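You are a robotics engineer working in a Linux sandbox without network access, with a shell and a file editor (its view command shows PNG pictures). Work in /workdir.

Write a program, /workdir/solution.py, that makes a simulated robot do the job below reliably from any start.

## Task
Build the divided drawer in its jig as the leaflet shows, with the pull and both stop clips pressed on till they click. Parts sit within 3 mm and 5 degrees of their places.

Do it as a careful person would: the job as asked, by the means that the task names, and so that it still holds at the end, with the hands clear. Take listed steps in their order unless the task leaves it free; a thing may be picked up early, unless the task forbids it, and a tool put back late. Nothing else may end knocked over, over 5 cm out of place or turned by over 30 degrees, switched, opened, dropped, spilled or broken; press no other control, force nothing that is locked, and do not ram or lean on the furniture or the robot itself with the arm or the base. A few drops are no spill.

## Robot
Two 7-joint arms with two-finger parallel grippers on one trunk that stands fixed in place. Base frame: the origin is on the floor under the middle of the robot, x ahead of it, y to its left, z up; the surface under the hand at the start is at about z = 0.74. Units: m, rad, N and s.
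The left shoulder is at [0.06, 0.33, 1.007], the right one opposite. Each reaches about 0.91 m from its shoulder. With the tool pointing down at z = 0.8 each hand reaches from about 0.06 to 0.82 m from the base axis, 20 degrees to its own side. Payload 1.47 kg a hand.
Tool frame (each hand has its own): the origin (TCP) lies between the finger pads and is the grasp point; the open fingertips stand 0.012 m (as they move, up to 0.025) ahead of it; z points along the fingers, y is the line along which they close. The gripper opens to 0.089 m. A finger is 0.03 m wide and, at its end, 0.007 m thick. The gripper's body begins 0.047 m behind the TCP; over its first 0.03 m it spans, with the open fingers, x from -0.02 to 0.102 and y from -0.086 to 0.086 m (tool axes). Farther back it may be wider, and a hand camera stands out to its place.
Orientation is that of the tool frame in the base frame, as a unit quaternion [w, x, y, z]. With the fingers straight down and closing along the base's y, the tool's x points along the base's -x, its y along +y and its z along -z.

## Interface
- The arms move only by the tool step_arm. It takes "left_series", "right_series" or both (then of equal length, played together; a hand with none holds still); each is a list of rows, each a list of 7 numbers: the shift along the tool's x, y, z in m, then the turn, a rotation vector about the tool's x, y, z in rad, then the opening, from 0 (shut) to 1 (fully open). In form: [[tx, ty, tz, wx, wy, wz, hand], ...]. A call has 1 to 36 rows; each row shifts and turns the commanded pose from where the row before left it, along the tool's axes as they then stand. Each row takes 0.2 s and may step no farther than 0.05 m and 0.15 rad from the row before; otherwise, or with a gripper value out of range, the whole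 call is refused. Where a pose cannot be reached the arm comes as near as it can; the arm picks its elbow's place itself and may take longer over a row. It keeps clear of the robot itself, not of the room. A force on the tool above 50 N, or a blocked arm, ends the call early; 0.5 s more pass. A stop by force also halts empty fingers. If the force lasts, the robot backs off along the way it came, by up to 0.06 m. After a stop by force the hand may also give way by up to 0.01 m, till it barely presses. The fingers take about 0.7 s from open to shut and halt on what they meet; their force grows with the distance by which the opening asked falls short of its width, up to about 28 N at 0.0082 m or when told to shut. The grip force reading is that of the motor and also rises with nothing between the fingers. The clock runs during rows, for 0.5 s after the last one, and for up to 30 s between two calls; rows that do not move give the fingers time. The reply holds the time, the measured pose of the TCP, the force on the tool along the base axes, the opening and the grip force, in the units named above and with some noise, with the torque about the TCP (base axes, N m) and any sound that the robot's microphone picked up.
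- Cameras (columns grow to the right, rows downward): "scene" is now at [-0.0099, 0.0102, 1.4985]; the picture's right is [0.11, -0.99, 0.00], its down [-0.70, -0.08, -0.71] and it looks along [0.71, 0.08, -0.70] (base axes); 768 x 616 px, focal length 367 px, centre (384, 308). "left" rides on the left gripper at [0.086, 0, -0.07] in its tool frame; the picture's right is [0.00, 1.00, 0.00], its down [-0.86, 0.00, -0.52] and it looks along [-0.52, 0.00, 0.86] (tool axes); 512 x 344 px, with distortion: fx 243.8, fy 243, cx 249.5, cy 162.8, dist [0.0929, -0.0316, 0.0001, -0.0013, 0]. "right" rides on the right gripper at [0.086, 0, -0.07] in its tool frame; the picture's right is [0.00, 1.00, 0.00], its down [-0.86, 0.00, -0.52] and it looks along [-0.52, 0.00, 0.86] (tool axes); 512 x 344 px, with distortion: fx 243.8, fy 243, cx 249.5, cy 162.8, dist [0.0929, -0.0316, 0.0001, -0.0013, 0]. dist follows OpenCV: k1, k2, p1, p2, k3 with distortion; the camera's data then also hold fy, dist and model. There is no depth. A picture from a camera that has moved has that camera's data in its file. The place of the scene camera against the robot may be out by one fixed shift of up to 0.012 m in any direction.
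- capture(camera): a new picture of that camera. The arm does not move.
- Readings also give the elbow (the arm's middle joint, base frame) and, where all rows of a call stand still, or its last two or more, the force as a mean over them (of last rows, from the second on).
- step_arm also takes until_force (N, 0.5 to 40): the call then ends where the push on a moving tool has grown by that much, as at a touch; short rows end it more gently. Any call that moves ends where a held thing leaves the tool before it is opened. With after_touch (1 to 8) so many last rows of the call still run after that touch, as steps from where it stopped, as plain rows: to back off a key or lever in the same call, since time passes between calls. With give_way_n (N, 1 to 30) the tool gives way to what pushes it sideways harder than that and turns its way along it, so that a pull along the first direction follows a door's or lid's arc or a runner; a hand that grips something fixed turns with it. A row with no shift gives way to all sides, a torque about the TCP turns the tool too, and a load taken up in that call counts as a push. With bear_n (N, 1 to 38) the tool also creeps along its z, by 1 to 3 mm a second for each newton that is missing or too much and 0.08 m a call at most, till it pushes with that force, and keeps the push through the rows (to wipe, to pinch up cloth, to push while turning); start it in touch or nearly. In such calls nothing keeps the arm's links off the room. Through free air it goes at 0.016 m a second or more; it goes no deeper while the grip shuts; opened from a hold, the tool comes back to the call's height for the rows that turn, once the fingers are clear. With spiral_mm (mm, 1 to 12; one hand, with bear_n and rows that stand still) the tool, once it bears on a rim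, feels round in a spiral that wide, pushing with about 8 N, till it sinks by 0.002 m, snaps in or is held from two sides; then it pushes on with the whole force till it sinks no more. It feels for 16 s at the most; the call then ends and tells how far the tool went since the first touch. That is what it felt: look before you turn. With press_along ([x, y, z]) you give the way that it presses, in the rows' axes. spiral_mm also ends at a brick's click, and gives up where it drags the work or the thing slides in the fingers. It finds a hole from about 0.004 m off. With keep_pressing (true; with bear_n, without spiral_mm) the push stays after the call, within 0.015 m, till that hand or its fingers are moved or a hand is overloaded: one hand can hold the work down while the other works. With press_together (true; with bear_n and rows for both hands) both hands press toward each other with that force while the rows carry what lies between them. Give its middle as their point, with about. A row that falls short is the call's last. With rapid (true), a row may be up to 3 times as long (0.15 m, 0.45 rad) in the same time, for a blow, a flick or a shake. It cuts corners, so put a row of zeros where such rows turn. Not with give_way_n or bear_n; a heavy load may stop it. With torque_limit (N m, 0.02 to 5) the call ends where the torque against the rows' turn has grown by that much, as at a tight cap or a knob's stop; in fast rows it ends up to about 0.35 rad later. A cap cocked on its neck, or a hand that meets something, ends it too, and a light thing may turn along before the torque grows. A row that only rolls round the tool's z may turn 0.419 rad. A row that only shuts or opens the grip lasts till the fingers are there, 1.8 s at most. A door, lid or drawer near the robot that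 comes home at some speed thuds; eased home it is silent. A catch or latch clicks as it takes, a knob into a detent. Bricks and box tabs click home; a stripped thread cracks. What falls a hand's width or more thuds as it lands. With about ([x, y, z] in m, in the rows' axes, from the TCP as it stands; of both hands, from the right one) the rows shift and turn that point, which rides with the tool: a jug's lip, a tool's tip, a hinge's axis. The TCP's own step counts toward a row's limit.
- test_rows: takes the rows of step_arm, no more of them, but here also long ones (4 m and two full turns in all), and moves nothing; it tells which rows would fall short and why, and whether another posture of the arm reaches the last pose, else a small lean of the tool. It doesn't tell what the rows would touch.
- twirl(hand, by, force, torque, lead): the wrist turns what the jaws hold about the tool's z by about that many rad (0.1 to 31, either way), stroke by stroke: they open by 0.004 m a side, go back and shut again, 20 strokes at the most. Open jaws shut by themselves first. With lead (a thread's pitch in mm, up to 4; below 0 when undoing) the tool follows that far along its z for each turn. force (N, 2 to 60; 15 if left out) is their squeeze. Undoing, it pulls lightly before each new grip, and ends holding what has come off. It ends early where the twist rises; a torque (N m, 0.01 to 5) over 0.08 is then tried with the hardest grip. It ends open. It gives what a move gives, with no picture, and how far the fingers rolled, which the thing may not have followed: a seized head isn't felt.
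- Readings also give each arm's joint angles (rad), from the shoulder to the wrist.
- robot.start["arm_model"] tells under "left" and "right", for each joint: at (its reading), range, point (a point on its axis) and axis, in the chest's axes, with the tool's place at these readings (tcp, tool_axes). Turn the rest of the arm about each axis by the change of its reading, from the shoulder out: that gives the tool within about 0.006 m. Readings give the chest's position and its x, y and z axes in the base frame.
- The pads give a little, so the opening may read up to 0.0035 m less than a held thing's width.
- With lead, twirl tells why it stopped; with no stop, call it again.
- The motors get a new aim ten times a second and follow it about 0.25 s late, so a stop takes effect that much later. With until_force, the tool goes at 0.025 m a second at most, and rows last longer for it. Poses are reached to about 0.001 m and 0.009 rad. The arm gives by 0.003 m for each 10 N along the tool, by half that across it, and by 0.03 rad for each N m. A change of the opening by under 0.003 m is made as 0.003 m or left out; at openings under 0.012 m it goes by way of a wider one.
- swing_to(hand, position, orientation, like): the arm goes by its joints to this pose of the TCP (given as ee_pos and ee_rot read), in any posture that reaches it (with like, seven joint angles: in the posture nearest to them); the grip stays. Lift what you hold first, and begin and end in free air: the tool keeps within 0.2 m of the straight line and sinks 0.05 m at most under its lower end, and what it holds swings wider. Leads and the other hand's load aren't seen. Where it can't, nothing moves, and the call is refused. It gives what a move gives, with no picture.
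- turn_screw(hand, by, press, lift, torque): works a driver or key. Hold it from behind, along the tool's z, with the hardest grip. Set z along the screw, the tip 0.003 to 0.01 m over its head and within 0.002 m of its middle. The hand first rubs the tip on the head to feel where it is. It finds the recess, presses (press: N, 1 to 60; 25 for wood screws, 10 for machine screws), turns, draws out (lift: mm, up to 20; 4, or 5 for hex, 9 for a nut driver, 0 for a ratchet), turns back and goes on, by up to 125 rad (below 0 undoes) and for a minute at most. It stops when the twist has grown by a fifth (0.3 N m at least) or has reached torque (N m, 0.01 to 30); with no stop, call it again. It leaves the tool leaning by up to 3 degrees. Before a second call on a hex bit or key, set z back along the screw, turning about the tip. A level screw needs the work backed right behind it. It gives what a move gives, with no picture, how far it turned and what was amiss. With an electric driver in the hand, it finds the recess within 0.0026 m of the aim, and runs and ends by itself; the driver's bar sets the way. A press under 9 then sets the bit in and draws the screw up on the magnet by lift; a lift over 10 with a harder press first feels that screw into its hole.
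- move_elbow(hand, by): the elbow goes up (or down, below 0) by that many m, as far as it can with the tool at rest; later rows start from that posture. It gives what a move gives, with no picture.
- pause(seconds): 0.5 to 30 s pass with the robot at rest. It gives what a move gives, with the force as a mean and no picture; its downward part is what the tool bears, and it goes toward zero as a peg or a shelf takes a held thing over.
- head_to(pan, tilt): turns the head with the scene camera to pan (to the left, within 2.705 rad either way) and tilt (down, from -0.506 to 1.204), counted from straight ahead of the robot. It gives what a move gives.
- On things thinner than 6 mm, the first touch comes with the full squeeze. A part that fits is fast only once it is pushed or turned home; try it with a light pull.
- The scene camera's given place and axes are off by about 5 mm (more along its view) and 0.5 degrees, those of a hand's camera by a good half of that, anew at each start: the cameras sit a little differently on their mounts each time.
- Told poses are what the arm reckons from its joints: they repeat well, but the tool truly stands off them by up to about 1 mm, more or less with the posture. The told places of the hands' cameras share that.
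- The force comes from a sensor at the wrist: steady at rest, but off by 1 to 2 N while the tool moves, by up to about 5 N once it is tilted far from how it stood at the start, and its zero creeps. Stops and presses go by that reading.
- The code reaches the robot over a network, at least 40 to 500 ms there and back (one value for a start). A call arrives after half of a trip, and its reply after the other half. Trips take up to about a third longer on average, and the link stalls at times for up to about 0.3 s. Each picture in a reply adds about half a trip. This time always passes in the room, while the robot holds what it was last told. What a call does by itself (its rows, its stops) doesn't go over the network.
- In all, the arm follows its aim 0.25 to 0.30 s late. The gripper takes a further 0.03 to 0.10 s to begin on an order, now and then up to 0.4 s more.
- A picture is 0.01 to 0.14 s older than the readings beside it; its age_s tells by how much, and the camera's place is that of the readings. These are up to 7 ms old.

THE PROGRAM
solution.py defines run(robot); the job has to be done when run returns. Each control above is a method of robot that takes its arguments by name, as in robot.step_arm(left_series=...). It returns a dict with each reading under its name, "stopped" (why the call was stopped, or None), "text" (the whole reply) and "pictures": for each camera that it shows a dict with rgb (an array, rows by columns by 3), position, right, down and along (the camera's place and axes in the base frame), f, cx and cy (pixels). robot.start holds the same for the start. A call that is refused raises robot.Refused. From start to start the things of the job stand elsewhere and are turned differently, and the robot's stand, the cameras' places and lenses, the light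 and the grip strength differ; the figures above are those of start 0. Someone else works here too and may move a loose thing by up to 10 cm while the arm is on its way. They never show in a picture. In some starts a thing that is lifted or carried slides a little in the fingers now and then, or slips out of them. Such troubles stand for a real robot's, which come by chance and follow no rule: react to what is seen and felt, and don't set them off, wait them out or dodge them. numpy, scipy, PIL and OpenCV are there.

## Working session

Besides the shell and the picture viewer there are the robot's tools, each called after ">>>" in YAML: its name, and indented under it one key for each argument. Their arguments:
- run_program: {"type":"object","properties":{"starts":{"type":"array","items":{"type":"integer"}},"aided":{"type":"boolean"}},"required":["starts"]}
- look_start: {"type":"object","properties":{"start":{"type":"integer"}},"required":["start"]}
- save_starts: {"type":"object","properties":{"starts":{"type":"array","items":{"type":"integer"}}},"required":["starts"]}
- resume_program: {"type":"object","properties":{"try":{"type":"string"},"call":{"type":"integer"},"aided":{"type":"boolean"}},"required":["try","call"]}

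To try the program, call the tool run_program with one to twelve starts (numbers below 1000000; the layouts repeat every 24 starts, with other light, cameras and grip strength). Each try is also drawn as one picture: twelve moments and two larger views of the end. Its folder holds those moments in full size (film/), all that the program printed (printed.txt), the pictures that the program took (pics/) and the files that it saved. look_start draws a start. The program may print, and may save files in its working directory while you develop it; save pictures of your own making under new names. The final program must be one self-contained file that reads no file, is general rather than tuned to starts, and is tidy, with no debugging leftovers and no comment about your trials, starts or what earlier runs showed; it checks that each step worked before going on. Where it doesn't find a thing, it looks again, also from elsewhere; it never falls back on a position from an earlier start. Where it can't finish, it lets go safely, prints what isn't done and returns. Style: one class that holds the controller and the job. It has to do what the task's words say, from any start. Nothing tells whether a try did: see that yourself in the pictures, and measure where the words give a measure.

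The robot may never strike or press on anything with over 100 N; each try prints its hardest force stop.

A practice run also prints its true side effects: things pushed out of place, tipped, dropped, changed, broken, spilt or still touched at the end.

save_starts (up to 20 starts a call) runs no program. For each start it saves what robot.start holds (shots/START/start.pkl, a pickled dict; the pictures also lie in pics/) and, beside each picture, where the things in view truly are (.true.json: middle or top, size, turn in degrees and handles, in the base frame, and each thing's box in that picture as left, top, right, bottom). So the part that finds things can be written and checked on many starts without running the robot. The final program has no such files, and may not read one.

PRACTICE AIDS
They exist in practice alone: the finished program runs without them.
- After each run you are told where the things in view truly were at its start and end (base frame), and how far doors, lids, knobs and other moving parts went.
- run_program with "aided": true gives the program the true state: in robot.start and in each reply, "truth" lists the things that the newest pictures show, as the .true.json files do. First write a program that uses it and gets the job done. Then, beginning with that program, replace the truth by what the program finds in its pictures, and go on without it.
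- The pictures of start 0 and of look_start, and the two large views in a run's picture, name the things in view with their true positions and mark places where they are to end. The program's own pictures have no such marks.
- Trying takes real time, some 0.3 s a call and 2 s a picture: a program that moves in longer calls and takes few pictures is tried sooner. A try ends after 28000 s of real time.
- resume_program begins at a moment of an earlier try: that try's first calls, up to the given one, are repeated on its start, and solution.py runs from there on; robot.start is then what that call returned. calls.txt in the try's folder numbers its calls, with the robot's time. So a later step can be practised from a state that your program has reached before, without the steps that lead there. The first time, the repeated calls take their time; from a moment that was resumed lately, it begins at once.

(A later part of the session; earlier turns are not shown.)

```bash
cd /workdir; cat src/i_find*
```

```text
    # ------------------------------------------------------------------ finding parts

    def glance(self):
        """A picture of the whole bench, with both arms out of the way."""
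        for hand in HANDS:
            self.park(hand)
        view = self.see("scene")
        view.things = [Record(kind=thing.kind, pose=thing.pose, itself=thing) for thing in self.things()]
        return view

    def inspect(self, target, distance, count, hands=HANDS):
        """Pictures of a point from several sides, taken by the hand that has most choice."""
        things = self.things() + [Record(kind="bench", pose=shift(z=BENCH + 0.05))]
        spots = {hand: self.viewpoints(hand, target, distance, count, things) for hand in hands}
        hand = max(hands, key=lambda hand: len(spots[hand]) - norm(self.arms[hand].shoulder - target))
        views = []
        for spot in spots[hand]:
            with suppress(Setback):
                self.travel(hand, spot.tool, spot.joints, FULL_OPENING)
                views.append(self.see(hand))
        return views

    def is_on_bench(self, place):
        return norm(self.bare[self.bare[:, 2] > 0.012, :2] - place[:2], axis=1).min() < 0.009

    @staticmethod
    def looks_like(part, view):
        """The pixels that have a part's colour. The pull mirrors the room, so it is only a bit duller than the bench."""
        if part.kind != "pull":
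            return view.tints[part.colour] > 0.5
        tones = np.dstack([3 * (view.tones[..., 1] - view.tones[..., 0]), view.tones[..., 2]])
        cooler, brighter = (tone - cv2.medianBlur(np.uint8(np.clip(100 * tone + 128.5, 0, 255)), 61) / 100 + 1.28
                            for tone in tones.transpose(2, 0, 1))
        return (brighter < -0.11) & (cooler > 0.04) | (cooler > 0.33)

    def leads(self, part, views, heights=(0,)):
        """Places over the bench at which the views show something like a loose part, the likeliest first."""
        shape, found = self.shapes[part.kind], []
        alike = [thing for thing in self.things()
                 if part.kind == "pull" or thing.kind == "leaflet" or getattr(thing, "colour", None) == part.colour]
        usual = 0.4 * (np.prod(shape.size) / shape.size).sum()
        for view in views:
            for patch, height in itertools.product(self.patches(view, self.looks_like(part, view), shape.middle[2], alike), heights):
                place = self.cast(view, self.project(view, patch.place[None])[0], patch.place[2] + height)[0]
                if self.is_on_bench(place):
                    found.append(Record(view=view, place=place, fit=min(patch.area / usual, usual / patch.area)))
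        for lead in found:
            near = [(other.view, other.fit / (1 + (norm(other.place - lead.place) / 0.02) ** 2)) for other in found]
            lead.merit = lead.fit - lead.place[2] + BENCH + sum(
                max([0] + [fit for seen_in, fit in near if seen_in is view]) for view in views)
        chosen = []
        for lead in sorted(found, key=lambda lead: -lead.merit):
            if lead.merit > 0.3 and all(norm(lead.place - other) > 0.03 for other in chosen):
                chosen.append(lead.place)
        return chosen

    def unexplained(self, view, colour):
        """A view without the edges of the known things, and without the colour of those that have the same."""
        things, edges = self.things(), np.zeros(view.free.shape, np.uint8)
        tint = view.tints[colour].copy()
        for thing in (thing for thing in things if thing.kind not in ("bench", "trunk")):
            for pixel in self.project(view, self.outline(view, thing, things, 2).points)[0]:
                cv2.circle(edges, np.round(pixel).astype(int).tolist(), 2, 1, -1)
            if thing.kind == "leaflet" or getattr(thing, "colour", None) == colour:
                tint[cv2.dilate(self.cover(view, thing.pose, self.shapes[thing.kind].cells), np.ones((3, 3))) > 0] = 0
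        self.cues(view, colour, 3)
        return Record(**{**vars(view), "tints": {colour: tint}, "maps": {"edges": view.maps["edges"] * (1 - edges[..., None])}})

    def lowered(self, kind, pose, things):
        """The pose at which a part that comes down from above first touches something."""
        pose = shift(z=BENCH + 0.09 - carry(pose, self.shapes[kind].skin)[:, 2].min()) @ pose
        for _ in range(12):
            pose = shift(z=-self.clearance(kind, pose, things)) @ pose
        return pose

    def oddness(self, guess, things):
        """How unlikely it is that a part lies so: in mid air, or sunk into other things."""
        points = carry(guess.pose, self.box_skin(self.shapes[guess.kind].cells, 0.005))
        return (30 * max(self.gaps(points, things).min() - 0.003, 0)
                + 2 * np.mean(self.gaps(points + [0, 0, 0.003], things, MM) == 0))

    def tumbled(self, part, place):
        """Poses in which a part may have come to rest near a place. A falling panel keeps its heading, more or less."""
        shape, things, poses = self.shapes[part.kind], self.things(), []
        for _ in range(300):
            x, y, yaw, pitch, roll = self.chance.normal(size=5)
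            if part.kind in PANELS:
                roll = 90 * self.chance.integers(-2, 2) + 30 * roll * self.chance.integers(2)
                spin = turn("z", heading(part.seen) + 15 * yaw) @ turn("y", 8 * pitch * self.chance.integers(2)) @ turn("x", roll)
                pose = shift(*place + 0.03 * np.array([x, y, 0])) @ spin @ shift(*-shape.middle)
                poses.append(self.lowered(part.kind, pose, things))
            else:
                spin = twist(Rotation.random(random_state=self.chance).as_rotvec())
                poses.append(shift(*place) @ spin @ shift(*-shape.middle))
        return poses

    def identify(self, part, place, views):
        """The best guess at the pose of a part near a place: as it stood, as it belongs, flat on the bench, or anyhow."""
        things, shape = self.things(), self.shapes[part.kind]
        if part.kind not in PANELS:
            leads = self.leads(part, views, (0, 0.02, 0.04, 0.06))
            place = next((lead for lead in leads if norm(lead - place) < (0.02 if part.kind == "pull" else 0.1)), place)
        known = [pose for pose in (part.stood, self.jig.pose @ part.place) if pose is not None]
        flat = [self.resting(part.kind, place, yaw, *rest) for rest in RESTS[part.kind] for yaw in range(0, 360, 20)
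                if part.kind not in PANELS and (min(rest) >= 0 or part.kind == "pull")]
        guesses = [self.locate(part, seeds, views, spread(8, 8, 0, 0, 0, 10), things, blurs=(6, 3, 1.5))[0]
                   for seeds in (known, flat) if seeds]
        for guess in guesses:
            guess.score += 0.15 - self.oddness(guess, things)
        fresh = [self.unexplained(view, part.colour) for view in views]
        free = self.locate(part, self.tumbled(part, place), fresh, spread(15, 15, 15, 20, 20, 20), things, blurs=(8, 5, 3, 1.5))
        flips = [shift(*shape.middle) @ turn(axis, 180) @ shift(*-shape.middle) for axis in ("x" if part.kind in PANELS else "xyz")]
        seeds = [guess.pose @ flip for guess in guesses + free[:2] for flip in [np.eye(4)] + flips]
        for guess in self.locate(part, seeds, views, spread(3, 3, 3, 4, 4, 4), things):
            guess.score -= self.oddness(guess, things)
            guesses.append(guess)
        best = max(guesses, key=lambda guess: guess.score)
        best.pose = self.laid(part, best.pose)
        return best

    def laid(self, part, pose):
        """A pose itself or, if it is nearly one of those at which the part lies on the bench, just that one."""
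        for rest in RESTS[part.kind][part.kind in PANELS:]:
            up = pose[:3, :3] @ self.resting(part.kind, (0, 0), 0, *rest)[2, :3]
            centre = shift(*self.middle(part, pose))
            level = centre @ twist(np.cross(up, [0, 0, 1])) @ inv(centre) @ pose
            height = carry(level, self.shapes[part.kind].skin)[:, 2].min() - BENCH
            if up[2] > 0.997 and -0.006 < height < 0.003:
                return shift(z=-height) @ level
        return pose

    def turn_pull(self, pose, views):
        """The pull's pose or its reverse: only two seams in its top tell the lip from the channel."""
        lines = np.zeros(2)
        for view, side, seam in itertools.product(views, (0, 1), PULL_SEAMS):
            grid = np.stack(np.meshgrid(np.arange(-20, 21.0), seam + np.array([-1.4, 0, 1.4]), 14), -1)[:, :, 0]
            pixels = self.project(view, carry(pose @ turn("z", 180 * side), grid * MM))[0]
            near, on, far = np.log(cv2.remap(view.image.mean(2), np.float32(pixels), None, cv2.INTER_CUBIC).clip(9))
            lines[side] += (np.abs(on - (near + far) / 2) * self.pick(view.free, pixels).all(0)).sum()
        return pose @ turn("z", 180 * np.argmax(lines))

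    def places_to_look(self, part, views):
        """Where to look for a part: at what has its colour, where it was last seen, and then all over the bench."""
        last = self.middle(part, part.seen) * [1, 1, 0] + [0, 0, BENCH + 0.02]
        if part.kind in PANELS:
            yield from (last + step for step in np.array([(0, 0, 0), (0, 0.08, 0), (0, -0.08, 0), (0.1, 0, 0), (-0.1, 0, 0)]))
            return
        yield from self.leads(part, views)[:2]
        yield last
        sweep = [self.jig.pose[:3, 3] + [x, y, 0] for x in (-0.1, 0.15) for y in np.arange(-0.6, 0.61, 0.2)]
        for target in sorted(sweep, key=lambda target: norm(target - last)):
            yield from self.leads(part, self.inspect(target, 0.3, 2), (0, 0.03, 0.06))[:1]

    def find(self, part, views):
        """Searches for a part till close pictures show how it lies."""
        tried = []
        for place in self.places_to_look(part, views):
            if all(norm(place - other) > 0.03 for other in tried):
                tried.append(place)
                close = self.inspect(place, 0.28 if part.kind in PANELS else 0.2, 3)
                guess = self.identify(part, place, close) if close else None
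                if guess and guess.score > MATCH + 0.15:
                    part.pose = self.turn_pull(guess.pose, close) if part.kind == "pull" and tilt(guess.pose) < 45 else guess.pose
                    return
        raise Setback(f"the {part.name} is nowhere to be seen")

    def forget(self, part):
        part.seen, part.stood, part.pose, part.done = part.pose, part.pose, None, False

    def review(self):
        """Looks over the bench. Parts that are no longer where they were, or were lost from the hand, are sought."""
        before, self.overview = self.overview, self.glance()
        for thing in self.overview.things:
            if thing.itself in self.parts and any(other.pose is thing.pose for other in before.things):
                outline = self.outline(self.overview, thing, before.things + self.overview.things, 2)
                now, then = (self.likeness([Record(**{**vars(outline), "view": view, "missing": 0})], thing.itself.colour,
                                           np.eye(4)[None], 1.5)[0] for view in (self.overview, before))
                if len(outline.points) > 12 and then > 0.4 and now < 0.6 * then:
                    self.forget(thing.itself)
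        for part in self.parts:
            if part.pose is None:
                self.find(part, [self.overview])

    def look_at(self, part, views):
        """Corrects the pose of a part that is about to be taken. It counts as lost if the newest view does not show it."""
        things = self.things(but=part)
        if len(views) == 1:
            upright = tilt(part.pose) < 0.01
            doubt = spread(4, 4, 0, 0, 0, 3) if upright else spread(4, 4, 0.5, 0.5, 0.5, 3)
            part.pose = self.locate(part, [part.pose], views, doubt, things, blurs=(5, 3, 1.5))[0].pose
        outlines = [self.outline(view, part, things, 2) for view in views]
        frame = shift(*self.middle(part))
        part.pose = self.align(outlines, frame, spread(1, 1, 0, 0, 0, 1), (2, 1.5), MM)[0] @ part.pose
        if self.likeness([self.outline(views[-1], part, things, 2)], part.colour, np.eye(4)[None], 2)[0] < MATCH - 0.15:
            self.forget(part)
            raise Setback(f"the {part.name} is not where it was")

    def note_held(self, part):
        """Notes where exactly a part's edges show when it has just been taken."""
        view = self.see(part.hand)
        pose = view.tool @ part.grip
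        outline = self.locate(part, [pose], [view], spread(1, 1, 1, 0, 0, 0), ())[0].outlines[0]
        misses, clarity, gains = self.measure(view, outline.points, outline.along, 2)
        points = outline.points + gains * (misses / (gains ** 2).sum(1))[:, None]
        clear = clarity > 0.2
        part.edges = Record(points=carry(inv(pose), points[clear]), along=outline.along[clear] @ pose[:3, :3])

    def look_at_held(self, part):
        """Takes account of a slide in the fingers: the part may have slipped down and swivelled a little."""
        view = self.see(part.hand)
        pose = view.tool @ part.grip
        frame = shift(*view.tool[:3, 3]) @ turn("z", heading(view.tool @ turn("z", 90)) - 90)
        steps = np.array([(0, 0, -down * MM, 0, np.radians(swivel), 0)
                          for down in np.arange(0, 20, 0.5) for swivel in np.arange(-5, 5.1, 0.5)])
        motions = nudges(frame, steps)
        points, along = carry(pose, part.edges.points), part.edges.along @ pose[:3, :3].T
        scores = np.array([np.mean(clarity * np.exp(-misses ** 2)) for misses, clarity, _ in (
            self.measure(view, carry(motion, points), along, 2) for motion in motions)])
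        self.dbg = steps, scores
        scores -= 0.06 * steps.any(1) + 0.3 * np.abs(steps[:, 4])
        part.grip = inv(view.tool) @ motions[np.argmax(scores)] @ pose

    def misplacement(self, part, pose):
        """How far a pose is from the part's place, as a share of what is allowed."""
        places = [self.jig.pose @ part.place @ turn("z", flip) for flip in ((0, 180) if part.kind in SYMMETRIC else (0,))]
        return min(max(norm(self.middle(part, pose) - self.middle(part, place)) / 0.003,
                       np.degrees(norm(rotation_vector(pose @ inv(place)))) / 5) for place in places)

    def register(self, view):
        """Corrects a close view's place by what is known to stand in the jig."""
        things = self.things()
        outlines = [self.outline(view, thing, things, 3) for thing in things
                    if thing.kind in ("jig", "felt") or thing.kind in PANELS and thing.done]
        view.pose = inv(self.align(outlines, self.jig.pose, spread(2, 2, 1, 0, 0, 0.3))[0]) @ view.pose
        return view

    def is_seated(self, part, views):
        """Whether the views show a part in its place. Only a bin has room to sit aside."""
        doubt = spread(2, 2, 2, 2, 2, 2) if len(views) > 1 else spread(2, 2, 0, 0, 0, 1)
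        guess = self.locate(part, [self.jig.pose @ part.place], views, doubt, self.things(but=part))[0]
        return guess.score > MATCH - 0.15 and self.misplacement(part, guess.pose) < (0.9 if part.kind == "bin" else 1.3)
```

```bash
cd /workdir; cat src/m_job* src/n_job*
```

```text
    # ------------------------------------------------------------------ handling parts

    def approach(self, part, move):
        """Brings the hand to just above a part, looking twice. Returns False if it does not lie as the move was planned."""
        hand, grasp, site = move.hand, move.grasp, move.start
        joints = self.access(hand, grasp, site)
        top = self.overhead(hand, self.backed_off(part.pose @ grasp.approach, site.rise), self.hand_skin(grasp.opening))
        roomy = self.is_clear(hand, joints, top, self.hand_skin(FULL_OPENING), self.things(), 0.008)
        self.travel(hand, top, joints, FULL_OPENING if roomy else grasp.opening)
        views = [self.see(hand)]
        self.look_at(part, views)
        change = inv(site.pose @ grasp.approach) @ part.pose @ grasp.approach
        change = max(norm(change[:3, 3]) / 0.002, norm(rotation_vector(change)) / 0.05)
        if change > 8 or change > 1 and self.access(hand, grasp, self.origin(part, part.pose, site.others)) is None:
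            return False
        self.glide(hand, opening=grasp.opening)
        self.glide(hand, self.backed_off(part.pose @ grasp.approach, site.rise), rest=1)
        if grasp.opening:
            self.look_at(part, views + [self.see(hand)])
        return True

    def take(self, part, move):
        """Grasps the part under the hand and lifts it free."""
        hand, grasp = move.hand, move.grasp
        self.close_on(part, hand, grasp, part.pose, self.backed_off(part.pose @ grasp.approach, move.start.rise))
        part.stood, part.clicked, low = part.pose, False, self.aim[hand]
        if move.act == self.seat:
            self.note_held(part)
        if self.lift(hand, move.start.rise, pace=0.008, until_force=15):
            self.glide(hand, low, pace=0.004)
            self.let_go(part, part.stood)
            self.forget(part)
            raise Setback(f"the {part.name} is stuck")

    def shove(self, part, move):
        """Slides a part along with the fingertips."""
        hand, behind = move.hand, part.pose @ move.grasp.pose
        if not self.glide(hand, behind, pace=0.004, until_force=4):
            self.glide(hand, shift(*move.way) @ behind, pace=0.004, until_force=6)
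        part.pose = shift(*(self.aim[hand] - behind)[:2, 3]) @ part.pose
        self.glide(hand, shift(*-unit(move.way) * 0.002) @ self.aim[hand])
        self.glide(hand, self.backed_off(self.aim[hand], move.start.rise), pace=0.008)
        self.forget(part)

    def close_on(self, part, hand, grasp, pose, start):
        """Feels its way in from a start to a grasp on a part at a pose, and shuts the fingers."""
        self.settle(hand, start)
        start, way = self.aim[hand], (pose @ grasp.approach - start)[:3, 3]
        blocked = self.glide(hand, shift(*way) @ start, pace=0.004, until_force=6)
        if not blocked:
            self.glide(hand, rest=1)
            miss = inv(self.tool(hand)) @ pose @ grasp.approach
            self.glide(hand, opening=0, rest=2)
        if blocked or not self.holds(hand, grasp):
            self.glide(hand, opening=grasp.opening, rest=1)
            self.glide(hand, start)
            if part.hand is None:
                self.forget(part)
            raise Setback(f"the grasp on the {part.name} failed")
        part.grip = shift(miss[0, 3], 0, miss[2, 3]) @ twist(rotation_vector(miss) * [0, 1, 0]) @ inv(grasp.pose)
        part.hand, part.grasp = hand, grasp

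    def pass_over(self, part, move):
        """The other hand takes over a panel in the air, and stands it on the bench."""
        giver, taker, grasp = move.hand, other_hand(move.hand), move.second
        self.rise(giver)
        self.swing(giver, move.meeting @ inv(part.grip))
        self.glide(taker, opening=0.07)
        self.swing(taker, move.meeting @ grasp.pose @ shift(z=-0.08))
        self.glide(taker, rest=1)
        views = [self.see(hand) for hand in HANDS]
        guess = self.locate(part, [self.tool(giver) @ part.grip], views, spread(6, 1, 6, 1, 8, 1), (), self.tool(giver), (8, 4, 2))[0]
        part.grip = inv(self.tool(giver)) @ guess.pose
        self.glide(taker, opening=grasp.opening + 0.008)
        self.close_on(part, taker, grasp, guess.pose, guess.pose @ grasp.pose @ shift(z=-0.045))
        self.glide(giver, opening=move.grasp.opening, rest=2)
        self.glide(giver, self.aim[giver] @ shift(z=-0.08))
        self.put_down(part, move)

    def bring(self, part, site):
        """Carries the held part to above a site."""
        above = shift(z=site.rise + 0.015) @ site.pose @ inv(part.grip)
        self.travel(part.hand, self.overhead(part.hand, above, self.load(part.hand)), self.access(part.hand, part.grasp, site))

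    def let_go(self, part, rest):
        hand = part.hand
        self.glide(hand, opening=part.grasp.opening, rest=2)
        part.hand, part.pose = None, rest
        self.glide(hand, self.backed_off(self.aim[hand], 0.035), pace=0.01, rest=1)

    def put_down(self, part, move):
        """Sets the held part on the bench, feeling for it. Unless it simply stands there, it has to be looked at anew."""
        site = move.goal
        self.bring(part, site)
        self.settle(part.hand, shift(z=0.025) @ site.pose @ inv(part.grip))
        self.lift(part.hand, -0.032, pace=0.0015, until_force=3)
        self.let_go(part, site.pose if site.rest is None else site.rest)
        if max(tilt(site.pose), tilt(part.pose)) > 1:
            self.forget(part)

    def put_aside(self, part):
        """Sets a held part down at a free place: upright if it can, else as it was taken up."""
        things, hand = self.things(), part.hand
        self.rise(hand)
        sites = (site for rest in RESTS[part.kind] for place in self.free_places(part, things)
                 if (self.resting(part.kind, place, 0, *rest) @ part.grasp.pose)[2, 2] < -0.35
                 for site in self.berths(part, place, things, [rest]) if self.access(hand, part.grasp, site) is not None)
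        self.put_down(part, Record(goal=next(sites, None) or self.site(part, part.stood, things)))

    def hops(self, seat):
        """Small shifts of a seat at which to feel for the way in, the nearest first."""
        steps = sorted(itertools.product(range(-4, 5), repeat=2), key=lambda step: np.hypot(1.1 * step[0], step[1]))
        return [shift(*turn("z", heading(seat))[:3, :2] @ step * MM) @ seat for step in steps[:57]]

    def insert(self, part, seat):
        """Feels the held part into its seat and pushes it home. Returns how far it still seems to stand proud."""
        hand = part.hand
        self.glide(hand, shift(z=part.drop + 0.02) @ seat @ inv(part.grip), rest=1)
        for count, hop in enumerate(self.hops(seat)):
            if count % 4 == 0:
                self.look_at_held(part)
            tool = hop @ inv(part.grip)
            self.settle(hand, shift(z=part.drop + (0.008 if part.kind == "long divider" else 0.004)) @ tool)
            above = self.aim[hand]
            proud = self.push_home(part, hand, tool)
            if proud < (0.012 if part.drop > 0.03 else 0.0025):
                return proud
            self.glide(hand, above, pace=0.008)
        raise Setback(f"the {part.name} did not go in")

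    def push_home(self, part, hand, tool):
        def proud():
            return (self.tool(hand) - tool)[2, 3]
        if not self.lift(hand, part.drop - proud() - 0.009, pace=0.001, until_force=3) or proud() < part.drop - 0.003:
            self.lift(hand, -proud() - 0.006, pace=0.001 if part.kind in PRESS_POINTS else 0.003, until_force=8)
        return proud()

    def press_on(self, part, hand, force):
        """Presses on a part with shut fingertips, up to a force or a click. Returns whether it is home."""
        top = np.array(PRESS_POINTS.get(part.kind, (0, 0, self.shapes[part.kind].size[2] / MM))) * MM
        for extra in range(0, 30, 5):
            tool = self.aim[hand] @ turn("y", extra)
            tip = [-0.0156 * np.clip(tool[2, 0] / 0.08, -1, 1), 0, self.fingertip(0)]
            tool[:3, 3] = carry(part.pose, top[None])[0] - tool[:3, :3] @ tip
            if min(self.slack(hand, tool), self.slack(hand, shift(z=0.014) @ tool)) > -0.002:
                break
        clicks = self.clicks
        self.glide(hand, shift(z=0.014) @ tool, opening=0, rest=2)
        self.settle(hand, shift(z=0.014) @ tool)
        above, unloaded = self.aim[hand], self.force(hand)
        self.lift(hand, -0.014, pace=0.002, until_force=4)
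        for _ in range(12):
            if self.clicks > clicks or (self.force(hand) - unloaded)[2] > force or self.lift(hand, -0.003, pace=0.001):
                break
        home = self.clicks > clicks if part.kind in PRESS_POINTS else (self.tool(hand) - tool)[2, 3] < 0.002
        self.glide(hand, above, pace=0.004)
        return home

    def set_upright(self, part, seat):
        """Nudges a wall that was set in aslant upright, with the back of the near finger as the fingers open."""
        hand, start = part.hand, self.aim[part.hand]
        self.glide(hand, opening=part.grasp.width + 0.004, rest=1)
        outward = -seat.rest[:3, 1]
        axis = np.cross(outward, [0, 0, 1])
        way = 0.037 * np.radians(seat.slant) + 0.012
        for extra in range(0, 16):
            end = twist(axis * np.radians(extra)) @ start
            end[:3, 3] = start[:3, 3] + outward * (way - 0.025 * np.radians(extra)) + [0, 0, 0.003]
            if min(self.slack(hand, end), self.slack(hand, shift(z=0.035) @ end)) > -0.003:
                break
        part.grasp.opening = part.grasp.width + 0.024
        self.glide(hand, opening=part.grasp.opening, rest=1)
        self.glide(hand, end, pace=0.002, until_force=4)

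    def seat(self, part, move):
        """Puts the held part into the drawer, presses it home and sees that it sits there."""
        hand, seat, clicks = part.hand, move.goal, self.clicks
        self.bring(part, seat)
        home = self.insert(part, seat.pose) < 0.0025
        if seat.slant:
            self.set_upright(part, seat)
        self.let_go(part, seat.rest)
        if part.kind in PRESS_POINTS:
            home = part.clicked = self.clicks > clicks or self.press_on(part, hand, 39)
        elif not home:
            home = self.press_on(part, hand, 8)
        self.rise(hand)
        self.glide(hand, opening=0.06, rest=2)
        part.done = home and self.is_seated(part, [self.register(self.see(hand))])
        if not part.done:
            self.forget(part)
            raise Setback(f"the {part.name} does not sit right")

    def make_move(self, part, move):
        if not self.approach(part, move):
            return
        if move.act:
            self.take(part, move)
            move.act(part, move)
        else:
            self.shove(part, move)

    # ------------------------------------------------------------------ the job

    def survey(self):
        """Finds the jig, the leaflet, the bench's rim and all parts, and how the three cameras truly sit."""
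        self.bench.pose = shift(z=BENCH + 0.06)
        for pan, down in ((-0.1, 0.85), (0.15, 0.95), (-0.4, 0.75), (0.4, 0.75)):
            self.now = self.robot.head_to(pan=pan, tilt=down)
            self.overview = self.glance()
            pose = self.spot_felt(self.overview)
            if pose is not None:
                break
        else:
            raise Setback("the jig is nowhere to be seen")
        self.jig, *inside = (self.add_fixture(kind, pose) for kind in ("jig", "bottom", "felt"))
        leaflet = self.add_fixture("leaflet", self.spot_leaflet([self.overview]))
        self.map_bench(self.overview)
        felts, racks = [], {}
        for hand, side in zip(HANDS, (1, -1)):
            views = self.inspect(self.middle(inside[1]), 0.25, 2, [hand])
            for opening in (0.05, 0.02):
                self.glide(hand, opening=opening, rest=2)
                views.append(self.see(hand))
            self.calibrate(hand, views)
            felts += views[:-2]
            racks[side] = self.inspect(carry(pose, np.array([[0, 0.3 * side, 0.06]]))[0], 0.24, 3, [hand])
        pose = self.measure_felt(felts)
        for thing in [self.jig] + inside:
            thing.pose = pose
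        self.bench.pose = shift(z=BENCH)
        self.spot_panels(racks)
        self.correct_head(self.overview)
        self.map_bench(self.overview)
        leaflet.pose = self.spot_leaflet([self.overview], leaflet.pose)
        for part in self.parts:
            if part.pose is None:
                part.seen = pose
                self.find(part, [self.overview] + ([] if part.kind == "pull" else felts + racks[1] + racks[-1]))
        for first, second in itertools.combinations(self.parts, 2):
            if (first.kind, first.colour) == (second.kind, second.colour) and (
                    (first.pose - second.pose)[:3, 3] @ (pose @ (first.place - second.place))[:3, 3] < 0):
                first.pose, second.pose = second.pose, first.pose
        self.overview.things = [Record(kind=thing.kind, pose=thing.pose) for thing in self.things()]

    def move_ahead(self):
        """A loose part that the growing drawer would put out of reach, and a move that shifts it beforehand."""
        for part in self.parts:
            if part.kind not in PANELS and not part.done and part.planned is not part.pose:
                part.planned, later = part.pose, self.things_before(part)
                move = not self.next_move(part, later) and self.next_move(part, self.things(), later)
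                if move:
                    return part, move
        return None

    def advance(self):
        """Makes the next move, after a look over the bench."""
        for part in self.parts:
            if part.hand:
                self.put_aside(part)
        self.review()
        part = next(part for part in self.parts if not part.done)
        if (part.clicked or part.kind not in PRESS_POINTS) and self.misplacement(part, part.pose) < (
                0.7 if part.kind == "bin" else 1.2):
            part.pose, part.done = self.jig.pose @ part.place, True
            return
        part, move = part.kind in PANELS and self.move_ahead() or (part, self.next_move(part, self.things()))
        if not move:
            self.forget(part)
            raise Setback(f"no hand gets at the {part.name}")
        self.make_move(part, move)

    def check_drawer(self):
        """Looks at the finished drawer from all sides. What does not sit right is to be done again."""
        middle = self.jig.pose[:3, 3] + [0, 0, 0.06]
        views = [self.register(view) for hand in HANDS for view in self.inspect(middle, 0.22, 2, [hand])]
        for part in self.parts:
            if views and not self.is_seated(part, views):
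                self.forget(part)

    def build(self):
        """Does the whole job. It gives up where the same trouble keeps coming back."""
        self.survey()
        troubles = {}
        for _ in range(90):
            try:
                self.advance()
                if all(part.done for part in self.parts):
                    self.check_drawer()
            except (Setback, self.robot.Refused) as setback:
                troubles[str(setback)] = troubles.get(str(setback), 0) + 1
                if troubles[str(setback)] > 4:
                    raise Setback(setback) from setback
            if all(part.done for part in self.parts):
                return
        raise Setback("it took too many moves")

    def stand_clear(self):
        """Sets down what the hands still hold, and draws them back."""
        for hand in HANDS:
            with suppress(Setback, self.robot.Refused):
                if self.held(hand):
                    self.put_aside(self.held(hand))
            with suppress(Setback, self.robot.Refused):
                if self.held(hand):
                    self.lift(hand, -0.3, pace=0.004, until_force=3)
                    self.let_go(self.held(hand), None)
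                self.park(hand)


def run(robot):
    builder = DrawerBuilder(robot)
    try:
        builder.build()
    except (Setback, robot.Refused) as trouble:
        missing = ", ".join(part.name for part in builder.parts if not part.done)
        print(f"Not finished, because {trouble}. Not fitted: {missing}.")
    else:
        print("The drawer is built.")
    builder.stand_clear()
```

```bash
cd /workdir; cat dev/watch.py; cat dev/harness.py; cat dev/drop.py; cat dev/lg.py; cat dev/data.py; cat dev/m.py; cat dev/ed.py; ls runs | tail -12
```

```text
import sys; sys.path.insert(0,'/workdir/dev')
from harness import *
import plan_test as PT
NAME={'front':'drawer front','back':'drawer back','side':'drawer side','short divider':'short divider','long divider':'long divider','bin':'drawer bin','pull':'edge pull','clip':'stop clip'}
def r1(x): return np.round(x,1)
class Watch(DrawerBuilder):
    """only logs; the truth never reaches the logic"""
    def see(s,c):
        f=sys._getframe(1); names=[]
        while f and len(names)<3:
            if f.f_code.co_filename.endswith('whole.py') and not f.f_code.co_name.startswith('<'): names.append(f.f_code.co_name+(':'+f.f_locals['part'].name if hasattr(f.f_locals.get('part'),'name') else ''))
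            f=f.f_back
        s.robot.tag=' < '.join(names); v=super().see(c); p=s.robot.pics[-1]; v.index=len(s.robot.pics)-1
        p['world']=[(t.name,t.kind,t.pose,t.hand,getattr(t,'grip',None)) for t in s.fixtures+s.parts]; p['mounts']=dict(s.mounts)
        for t in p['truth'] or (): s.known=[u for u in getattr(s,'known',[]) if not(u['name']==t['name'] and norm(np.subtract(u['centre'],t['centre']))<.02)]+[t]
        return v
    def err(s,part,pose,fresh=True):
        if pose is None: return 'no pose'
        c=s.middle(part,pose); L=[t for t in (s.robot.truth if fresh else getattr(s,'known',[])) or () if t['name']==NAME[part.kind]]
        o='at %s yaw %.1f tilt %.1f'%(np.round(c*1e3),heading(pose),tilt(pose))
        if not L: return o+' (no truth)'
        t=min(L,key=lambda t:norm(t['centre']-c))
        return o+' | truth-est %s yaw %s tilt %s'%(r1((t['centre']-c)*1e3),t['yaw'],t['tilt'])
    def likeness(s,*a):
        r=super().likeness(*a); s.last=r; return r
    def survey(s):
        super().survey(); log('SURVEY jig',r1(s.jig.pose[:3,3]*1e3),r1(heading(s.jig.pose)),'t%.0f'%s.now['time'])
        for p in s.parts: log('  S',p.name,s.err(p,p.pose,False))
    def calibrate(s,h,v):
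        r=super().calibrate(h,v); log('CALIB',h,round(r,2),r1(s.mounts[h][:3,3]*1e3),r1(np.degrees(rotation_vector(s.mounts[h])))); return r
    def spot_leaflet(s,*a):
        r=super().spot_leaflet(*a); log('LEAFLET',r if r is None else (r1(r[:3,3]*1e3),r1(heading(r)))); return r
    def identify(s,part,place,views):
        t0=time.process_time(); g=super().identify(part,place,views); log('IDENT',part.name,'from',np.round(place*1e3),'pics',[v.index for v in views],'score %.2f'%g.score,s.err(part,g.pose),'cpu %.0f'%(time.process_time()-t0)); return g
    def look_at(s,part,views):
        old=part.pose
        try: super().look_at(part,views)
        finally: log('LOOK',part.name,len(views),'score %.2f'%s.last[0],'moved',r1((s.middle(part,part.pose if part.pose is not None else part.seen)-s.middle(part,old))*1e3),s.err(part,part.pose))
    def look_at_held(s,part):
        old=part.grip; super().look_at_held(part); d=part.grip@inv(old)
        log('HELD',part.name,'slide',r1(d[:3,3]*1e3),r1(np.degrees(rotation_vector(d))),s.err(part,s.tool(part.hand)@part.grip))
    def is_seated(s,part,views):
        r=super().is_seated(part,views); log('SEATED' if r else 'FAIL NOT SEATED',part.name,'score %.2f'%s.guess.score,'mis %.2f'%s.misplacement(part,s.guess.pose),s.err(part,s.jig.pose@part.place),'t%.0f'%s.now['time']); return r
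    def put_down(s,part,move):
        super().put_down(part,move)
    def locate(s,*a,**k):
        r=super().locate(*a,**k); s.guess=r[0] if r else None; return r
    def forget(s,part): log('FORGET',part.name,'by',sys._getframe(1).f_code.co_name); super().forget(part)
    def make_move(s,part,move):
        log('MOVE',part.name,PT.describe(s,part,move)); super().make_move(part,move)
    def advance(s):
        try: super().advance()
        except (Setback,s.robot.Refused) as e: log('SETBACK',e); raise
def run(robot,cls=Watch):
    R=Spy(robot); b=cls(R)
    try:
        try: b.build(); log('BUILT t%.0f'%b.now['time']); print('built')
        except (Setback,robot.Refused) as e: log('FAIL gave up',e); print('gave up',e)
        b.stand_clear()
    except Exception: log(traceback.format_exc()); print('ERR',traceback.format_exc()[-300:])
    R.save()
"""dev only: logs every call, keeps pictures, subclasses the builder"""
import sys,pickle,time,traceback,glob,os; sys.path.insert(0,'/workdir/dev')
import numpy as np, build, cv2
from scipy.optimize import least_squares
G=build.load(); globals().update({k:v for k,v in G.items() if not k.startswith('__')})
np.set_printoptions(precision=1,suppress=True,linewidth=200)
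LOG=open('log.txt','a') if not os.getcwd().startswith('/workdir') or 'runs' in os.getcwd() else sys.stdout
def log(*a): print(*a,file=LOG,flush=True)
class Spy:
    def __init__(s,robot):
        s.r=robot; s.Refused=robot.Refused; s.start=dict(robot.start); s.pics=[]; s.now=robot.start; s.truth=robot.start.get('truth'); s.n=0; s.tag=''
    def __getattr__(s,name):
        def call(**kw):
            s.n+=1
            try: r=getattr(s.r,name)(**kw)
            except s.Refused as e: log(s.n,name,'REFUSED',e); raise
            if r.get('pictures') and r.get('truth') is not None: s.truth=r['truth']
            if name=='capture':
                c=kw['camera']; p=dict(r['pictures'][c]); p.update(cam=c,tag=s.tag,n=s.n,truth=r.get('truth'),now={k:v for k,v in s.now.items() if k not in('pictures','text','truth','arm_model')})
                s.pics.append(p); log(s.n,'pic',len(s.pics)-1,c,s.tag)
            else:
                s.now=r; h=kw.get('hand') or ('left' if 'left_series' in kw else 'right')
                extra=[('STOP:touch' if 'as much as was asked' in l else l) for l in r['text'].split('\n') if l and not l.startswith(('left_','right_','time','chest','head','left joints','right joints'))]
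                o={k:v for k,v in kw.items() if k not in('hand','left_series','right_series','position','orientation','like')}
                log(s.n,name[:5],h[0],len(kw.get(h+'_series',())),'t%.0f'%r['time'],np.array(r[h+'_ee_pos'])*1e3,'F',np.array(r.get(h+'_mean force',r[h+'_ft_force'])),'w%.1f'%(r[h+'_grip_width']*1e3),o or '',*extra,*(['T',np.round(np.array(r[h+'_ft_torque'])*100)] if 'until_force' in kw else []))
            return r
        return call
    def save(s): pickle.dump(dict(pics=s.pics,start={k:v for k,v in s.start.items() if k!='pictures'}),open('pics.pkl','wb'))
"""practice only: lets parts fall on the way, to try the recovery"""
from watch import *
import watch
CHANCE=.5; KINDS=None
class Drop(Watch):
    rng=None; armed=None; dropped=(); fails=None
    def bring(s,part,site):
        s.rng=s.rng or np.random.default_rng(int(abs(s.robot.start['pictures']['scene']['f'])*1e4+SEED))
        if part.name not in s.dropped and (not KINDS or part.kind in KINDS):
            s.dropped+=(part.name,)
            if s.rng.random()<CHANCE: s.armed=s.rng.uniform(0,.8)
        try: super().bring(part,site)
        finally: s.armed=None; s.carrying=False
    def carry_leg(s,*a):
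        s.carrying=True; return super().carry_leg(*a)
    carrying=False
    def follow(s,hand,poses,pace,rest=0,**o):
        if s.armed is None or not s.carrying or len(poses)<3: return super().follow(hand,poses,pace,rest,**o)
        k=max(1,int(s.armed*len(poses))); s.armed=None; real=s.robot.step_arm; w=s.width(hand); part=s.held(hand)
        def step(**kw):
            del s.robot.__dict__['step_arm']
            rows=[list(r) for r in kw[hand+'_series']][:min(k,28)+3]
            for r in rows[-3:]: r[6]=min(1,(w+.008)/FULL_OPENING)
            rows+=[[0]*6+[rows[-1][6]],[0]*7,[0]*7,[0]*7]
            r=dict(real(**{hand+'_series':rows})); r['stopped']='dropped'; log('NOTE dropped',part.name,'at',np.round((s.middle(part,s.tool(hand)@part.grip)-s.jig.pose[:3,3])*1e3)); return r
        s.robot.step_arm=step
        return super().follow(hand,poses,pace,rest,**o)
    def advance(s):
        try: super().advance()
        except Setback as e:
            m=str(e); s.fails=s.fails or {}; s.fails[m]=s.fails.get(m,0)+1
            if s.fails[m]>=(2 if 'no hand' in m else 1 if 'nowhere' in m else 4) and not any(p.hand for p in s.parts):
                p=next((p for p in s.parts if m.endswith('the '+p.name) or 'the %s '%p.name in m),None)
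                if p:
                    log('FAIL SKIP',p.name); s.parts.remove(p); s.fails[m]=0
                    if 'no hand' in m: s.add_fixture(p.kind,p.seen).done=False
                    return
            raise
SEED=0
def run(robot): watch.run(robot,Drop)
import sys,re
import numpy as np
out=[]
def nums(s): return np.array([float(x) for x in re.findall(r'-?\d+\.?\d*(?:e[-+]?\d+)?',s)])
last=0; ref=0
for l in open(sys.argv[1]):
    l=re.sub(r' +',' ',l.strip().replace('array','').replace('np.float64','')).replace('[ ','[').replace(' ]',']').replace('. ',' ').replace('.]',']')
    m=re.match(r'(\d+) ',l)
    if m: last=m.group(1)
    e=re.search(r'truth-est (\[.*?\])',l); e=nums(e.group(1)) if e else None
    sc=re.search(r'score (-?[\d.]+)',l); sc=float(sc.group(1)) if sc else None
    k=l.split(' ')[0]
    if k=='MOVE': out.append('\n#%s %s'%(last,l[5:]))
    elif k=='CALIB' and float(l.split()[2])<.8: out.append(l)
    elif k=='LEAFLET' and 'None' in l: out.append(l)
    elif k=='SURVEY': out.append('\n'+l)
    elif k=='S' and (e is None or abs(e).max()>2): out.append('\n'+l)
    elif k=='IDENT':
        m2=re.search(r'pics \[(\d+).* at (\[.*?\]) yaw (\S+) tilt (\S+)',l); tt=re.search(r'tilt (\d+) cpu',l)
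        good=e is not None and abs(e).max()<2.6 and tt and abs(float(m2.group(4))-float(tt.group(1)))<4
        if not good or sc<1: out.append('| ID? %s p%s s%.2f %s y%.0f t%.0f err %s t%s'%(l[6:l.index(' from')],m2.group(1),sc,m2.group(2),float(m2.group(3)),float(m2.group(4)),e if e is None else e.round(),tt and tt.group(1)))
        elif any('#' in o for o in out): out.append('| id p%s %s y%.0f t%.0f'%(m2.group(1),m2.group(2),float(m2.group(3)),float(m2.group(4))))
    elif k=='LOOK' and (sc<.9 or e is None or abs(e).max()>2.6): out.append('| LOOK s%.2f err %s'%(sc,e))
    elif k=='HELD':
        s=nums(re.search(r'slide (\[.*?\] \[.*?\])',l).group(1))
        if abs(s).max()>.5 or (e is not None and abs(e).max()>3.2): out.append('| HELD '+l[l.index('slide'):l.index(' at ')]+' err '+str(e)+l[l.rindex(' tilt'):])
        else: out.append('.')
    elif k=='SEATED':
        mis=float(re.search(r'mis ([\d.]+)',l).group(1))
        out.append('ok' if sc>.8 and mis<.9 and e is not None and abs(e).max()<2.1 else '| '+re.sub(r' at .*\|','',l))
    elif k=='FORGET': out.append('F:'+l.split()[-1] if l.split()[-1] not in('put_down','advance','seat','look_at') else '') if 'review' not in l else out.append('| '+l)
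    elif k=='SETBACK' and 'slipped' in l and 'NOTE' in out[-1]: pass
    elif k in('SETBACK','FAIL','FORGET','BUILT','NOTE') or 'Error' in l: out.append('| '+l)
    elif 'REFUSED' in l: out.append('R')
    elif m and re.search(r'stopped|force on the tool|blocked|left the',l): out.append('| #%s %s'%(last,l[l.find('stopped'):][:70]))
t=re.sub(r' +',' ',' '.join(out)).replace('NOTE ','').replace('SETBACK the','SB').split('\n')
a,b=(int(x) for x in sys.argv[2:4]) if len(sys.argv)>2 else (0,10**6)
print('\n'.join(x[:700] for x in t if not x.startswith('#') and a==0 or x.startswith('#') and a<=int(x[1:].split()[0])<=b))
import sys; sys.path.insert(0,'/workdir/dev')
from harness import *
import plan_test as PT
from PIL import Image
np.set_printoptions(precision=2,suppress=True,linewidth=200)
class FR: Refused=KeyError
S0=pickle.load(open('/workdir/shots/0/start.pkl','rb')); r0=FR(); r0.start=S0; N0=shift(.0862,0,-.0695); N0[:3,:3]=Rotation.from_matrix(np.transpose([[0,1,0],[-.8561,0,-.5168],[-.5168,0,.8561]])).as_matrix(); NOM=dict(left=N0,right=N0)
def load(run):
    """run: '16:2' -> builder, pictures"""
    a,st=run.split(':'); d=pickle.load(open(glob.glob(f'/workdir/runs/{int(a):03d}_start{st}/pics.pkl')[0],'rb'))
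    r=FR(); r.start=dict(d['start']); P=d['pics']
    r.start['pictures']=S0['pictures']
    b=DrawerBuilder(r)
    b.cameras=NOM
    for p in P:
        if p['cam'] in HANDS:
            T=b.camera_pose(p)@inv(N0); x,y,z,w=Rotation.from_matrix(T[:3,:3]).as_quat(); p['now']={**p['now'],p['cam']+'_ee_pos':T[:3,3],p['cam']+'_ee_rot':[w,x,y,z]}
    if os.path.exists('/workdir/dev/mounts.pkl'):
        M=pickle.load(open('/workdir/dev/mounts.pkl','rb'))
        for h in HANDS+('scene',): b.mounts[h]=M.get((run,h),np.eye(4))
    return b,P
def world(b,p):
    """puts the builder into the state it had at a picture"""
    b.now=p['now']; b.fixtures=[]
    for n,k,T,h,g in p['world']:
        q=next((q for q in b.parts if q.name==n),None)
        if q: q.pose,q.hand,q.grip=T,h,g
        else:
            f=b.add_fixture(k,T)
            if k=='jig': b.jig=f
    g=np.array([(x,y) for x in np.arange(-.22,.3,.01) for y in np.arange(-.6,.6,.01)]); b.bare=np.c_[g+b.jig.pose[:2,3],np.full(len(g),.1)]
def save(ims,cols,f='/workdir/dev/a.png'):
    h=max(i.shape[0] for i in ims); w=max(i.shape[1] for i in ims); rows=-(-len(ims)//cols)
    o=np.zeros((rows*h,cols*w,3),np.uint8)
    for k,i in enumerate(ims):
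        i=np.clip(i,0,255).astype(np.uint8); i=i if i.ndim==3 else np.dstack([i]*3)
        o[k//cols*h:k//cols*h+i.shape[0],k%cols*w:k%cols*w+i.shape[1]]=i
    Image.fromarray(o).save(f)
R16=['16:%d'%k for k in (2,4,8,11,13,19,20,21)]; R15=['15:9','15:18','15:3']
def view(b,p):
    b.now=p['now']; return b.make_view(p['cam'],p)
def draw(b,v,outs,sc=2,box=None,cols=((255,0,0),(0,255,255),(255,0,255),(0,0,255))):
    im=cv2.resize(v.image,None,fx=sc,fy=sc,interpolation=cv2.INTER_CUBIC).clip(0,255).astype(np.uint8)
    for k,P in enumerate(outs):
        for u in b.project(v,P)[0]:
            if abs(u).max()<2000: cv2.circle(im,tuple(np.round(((u+.5)*sc-.5)*16).astype(int).tolist()),12,cols[k%4],-1,cv2.LINE_AA,4)
    return im if box is None else im[max(0,int(box[1]*sc)):int(box[3]*sc),max(0,int(box[0]*sc)):int(box[2]*sc)]
import sys,glob; sys.path.insert(0,'/workdir/dev')
from mont import *
r=sys.argv[1].split(':')
d=sorted(glob.glob('/workdir/runs/%03d_%s'%(int(r[0]),'start'+r[1] if len(r)>1 else '*')))[0]
p=pickle.load(open(d+'/pics.pkl','rb'))
if isinstance(p,dict): p=p['pics']
def parse(s):
    o=[]
    for a in s.split(','):
        if '-' in a[1:]: x,y=a.split('-'); o+=range(int(x),min(int(y)+1,len(p)))
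        else: o.append(int(a))
    return o
idx=parse(sys.argv[2]) if len(sys.argv)>2 and sys.argv[2]!='all' else range(len(p))
cols=int(sys.argv[3]) if len(sys.argv)>3 else 3
sc=float(sys.argv[4]) if len(sys.argv)>4 else 1
mont([Image.fromarray(p[i]['rgb']).resize((512,344)) if p[i]['cam']=='scene' else Image.fromarray(p[i]['rgb']) for i in idx],cols,'/workdir/dev/a.png',sc,[f'{i} '+p[i]['tag'] for i in idx])
print(len(p))
def edit(p,*pairs):
    p='/workdir/'+p; s=open(p).read()
    for a,b in pairs:
        assert a in s,(p,a); s=s.replace(a,b)
    open(p,'w').write(s)
def between(p,a,b,new):
    p='/workdir/'+p; s=open(p).read(); i=s.index(a); j=s.index(b,i) if b else len(s); open(p,'w').write(s[:i]+new+s[j:])
017_start9
018_start13
018_start20
018_start9
019_start0
019_start1
019_start10
019_start11
019_start12
019_start20
019_start5
019_start7
```

```bash
cd /workdir; python3 dev/lg.py runs/019_start1/log.txt | cut -c1-330 | head -48
```

```text
SURVEY jig [411.1 -20.2 740] -0.0 t294 
#111 back L0 | dropped back at [-9 363 139] | ID? back p38 s0.35 [541 33 780] y105 t178 err [-30. 56. 21.] t10 | ID? back p41 s0.76 [518 98 800] y105 t166 err [-7. -9. 2.] t10 | ID? back p44 s0.61 [541 8 788] y105 t165 err [-30. 81. 13.] t10 | ID? back p47 s0.59 [606 51 809] y90 t156 err [-95. 38. -8.] t10 | ID? back p50 s0.50 [
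#182 front L0 . ok 
#217 left side R0 | dropped left side at [-1 -268 136] | ID? left side p64 s0.32 [450 -47 768] y-172 t81 err [ -2. -44. 3.] t102 | ID? left side p67 s0.64 [447 123 783] y111 t94 err [ 1. -214. -12.] t102 | id p70 [448 -91 770] y163 t102 
#267 left side PASS right lean17 w61 off-51>21 
#305 left side L0 . | HELD slide [-0 -0 -0] [0 1 -0] err [-2. -0. 2.2] tilt 0 | HELD slide [-0 0 0] [0 -5 0.1] err [0.5 0. 2.7] tilt 10 | HELD slide [-0.1 0 2] [-0 -2 0] err [0.8 0.3 6.5] tilt 9 | HELD slide [-0 -0 -0] [-0 -3 0] err [2.9 0.2 7.1] tilt 10 | HELD slide [-0.2 0 1.5] [-0 -1.5 0] err [3. 0.2 8.7] tilt 9 | HELD slide 
#676 left side L0 | HELD slide [0 0 8] [0 -2 0] err [ 0.1 -0.6 1.4] tilt 0 | HELD slide [0 0 0] [-0 -1 0] err [-0.5 0.1 1.6] tilt 3 . | HELD slide [0 -0 0] [-0 -5 0] err [0.5 0.1 3.1] tilt 10 . | HELD slide [0 0 0] [-0 -4 0] err [ 2.2 -0.5 3.3] tilt 9 | HELD slide [-0 0 0] [-0 -0 0] err [1.8 0.5 4.6] tilt 10 | HELD slide [0 0 -0
#1059 left side L0 . | HELD slide [0 -0 0.5] [-0 -1 -0] err [-0.1 -0.1 0.9] tilt 0 | HELD slide [-0 0 0] [0 1.5 -0] err [-1.5 -0.2 0.9] tilt 1 . | HELD slide [0 -0 0] [0 -1.5 0] err [-0.4 -0.7 0.5] tilt 0 | HELD slide [-0.2 0 11.5] [-0 -2.5 0] err [ 0.4 -0.6 13.5] tilt 16 | HELD slide [0 0 0] [0 0 0] err [-0.5 -0.7 14.9] tilt 16
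#1429 left side L0 . | HELD slide [0 -0 0] [0 2 0] err [ 0.1 -0.2 -0.1] tilt 1 | HELD slide [0 0 -0] [-0 -1.5 -0] err [ 0.4 -0.4 0.6] tilt 2 . | HELD slide [0 0 11] [0 -5 0] err [ 2.4 -0.2 13. ] tilt 18 | HELD slide [-0.2 0 3] [0 -0 -0] err [ 0.7 0.2 17.8] tilt 17 | HELD slide [-0 0 -0] [-0 -0 0] err [ 1. 0.1 17.7] tilt 18 | HEL
#1707 left side L0 . . | HELD slide [0 -0 1] [-0 -2 -0] err [ 0. -0.4 1.6] tilt 1 . | HELD slide [-0.4 -0 13] [0 -5 -0] err [ 2.6 -0. 17.3] tilt 19 | FAIL NOT SEATED left side score 0.33 mis 1.33 at [411 114 784] yaw 180.0 tilt 0.0 | truth-est [8.8 -28.8 -8.2] yaw 0.0 tilt 90 t4089 | SB left side does not sit right | id p162 [42
#1857 left side PASS left lean0 w61 off-30>42 
#1898 left side L0 . | HELD slide [0 -0 0] [0 -1.5 0] err [ 0.8 -0. 0.4] tilt 2 | HELD slide [-0 0 0.5] [-0 -2 0] err [ 2.1 -0.2 2. ] tilt 5 | HELD slide [-0.2 0 4.5] [-0 -2 0] err [2.6 0.2 0.9] tilt 4 | HELD slide [-1 0.1 11.5] [-0 -3 0] err [ 2.5 -0.3 14.1] tilt 11 | #2026 stopped in row 2 (left hand): the held thing left the 
#2052 front L0>0w16@-250,40 | id p188 [162 18 773] y-120 t0 
#2088 front L0>0w16@-250,40 | id p194 [162 18 773] y-120 t0 
#2124 front L0>0w16@-250,40 | id p200 [162 17 773] y-120 t0 
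#2159 front L0>0w16@-250,40 | id p206 [161 17 773] y-120 t0 
#2197 front L0>0w16@-250,40 | id p212 [161 18 773] y-120 t0 
#2231 front L0>0w16@-250,40 | id p218 [161 19 773] y-120 t0 
#2270 front L0>0w16@-250,40 | id p224 [162 19 773] y-120 t0 
#2306 front L0>0w16@-250,40 | id p230 [162 19 773] y-120 t0 
#2340 front L0>0w16@-250,40 | id p236 [162 18 773] y-120 t0 
#2377 front L0>0w16@-250,40 | id p242 [162 18 773] y-120 t0 
#2413 front L0>0w16@-250,40 | id p248 [162 19 773] y-120 t0 
#2449 front L0>0w16@-250,40 | id p254 [162 18 773] y-120 t0 
#2485 front L0>0w16@-250,40 | id p260 [161 18 773] y-120 t0 
#2520 front L0>0w16@-250,40 | id p266 [162 19 773] y-120 t0 
#2554 front L0>0w16@-250,40 | id p272 [162 19 773] y-120 t0 
#2591 front L0>0w16@-250,40 | id p278 [162 18 773] y-120 t0 
#2627 front L0>0w16@-250,40 | id p284 [161 18 773] y-120 t0 
#2661 front L0>0w16@-250,40 | id p290 [162 19 773] y-120 t0 
#2698 front L0>0w16@-250,40 | id p296 [162 18 773] y-120 t0 
#2732 front L0>0w16@-250,40 | #2744 stopped in row 5 (left hand): the held thing left the tool; the comman | SB front slipped out of the fingers | id p302 [165 16 773] y-120 t0 
#2759 front L1>1w16@-250,40 | id p308 [161 19 773] y-120 t0 
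#2793 front L0>0w16@-250,40 | id p314 [162 18 773] y-120 t0 
#2827 front L0>0w16@-250,40 | id p320 [163 18 773] y-120 t0 
#2863 front L0>0w16@-250,40 | id p326 [162 19 773] y-120 t0 
#2900 front L0>0w16@-250,40 | LOOK s1.12 err [-2.7 -0.6 0.2] | id p332 [162 17 773] y-120 t0 
#2935 front L0>0w16@-250,40 | id p338 [162 17 773] y-120 t0 
#2970 front L0>0w16@-250,40 | id p344 [162 19 773] y-120 t0 
#3004 front L0>0w16@-250,40 | id p350 [161 19 773] y-120 t0 
#3038 front L0>0w16@-250,40 | id p356 [161 17 773] y-120 t0 
#3073 front L0>0w16@-250,40 | id p362 [162 18 773] y-120 t0 
#3107 front L0>0w16@-250,40 | id p368 [162 18 773] y-120 t0 
#3142 front L0>0w16@-250,40 | id p374 [161 18 773] y-120 t0 
#3177 front L0>0w16@-250,40 | LOOK s1.12 err [-2.7 -0.8 0.6] | id p380 [161 18 773] y-120 t0 
#3211 front L0>0w16@-250,40 | id p386 [161 18 773] y-120 t0 
#3248 front L0>0w16@-250,40 | id p392 [160 18 773] y-120 t0 
```

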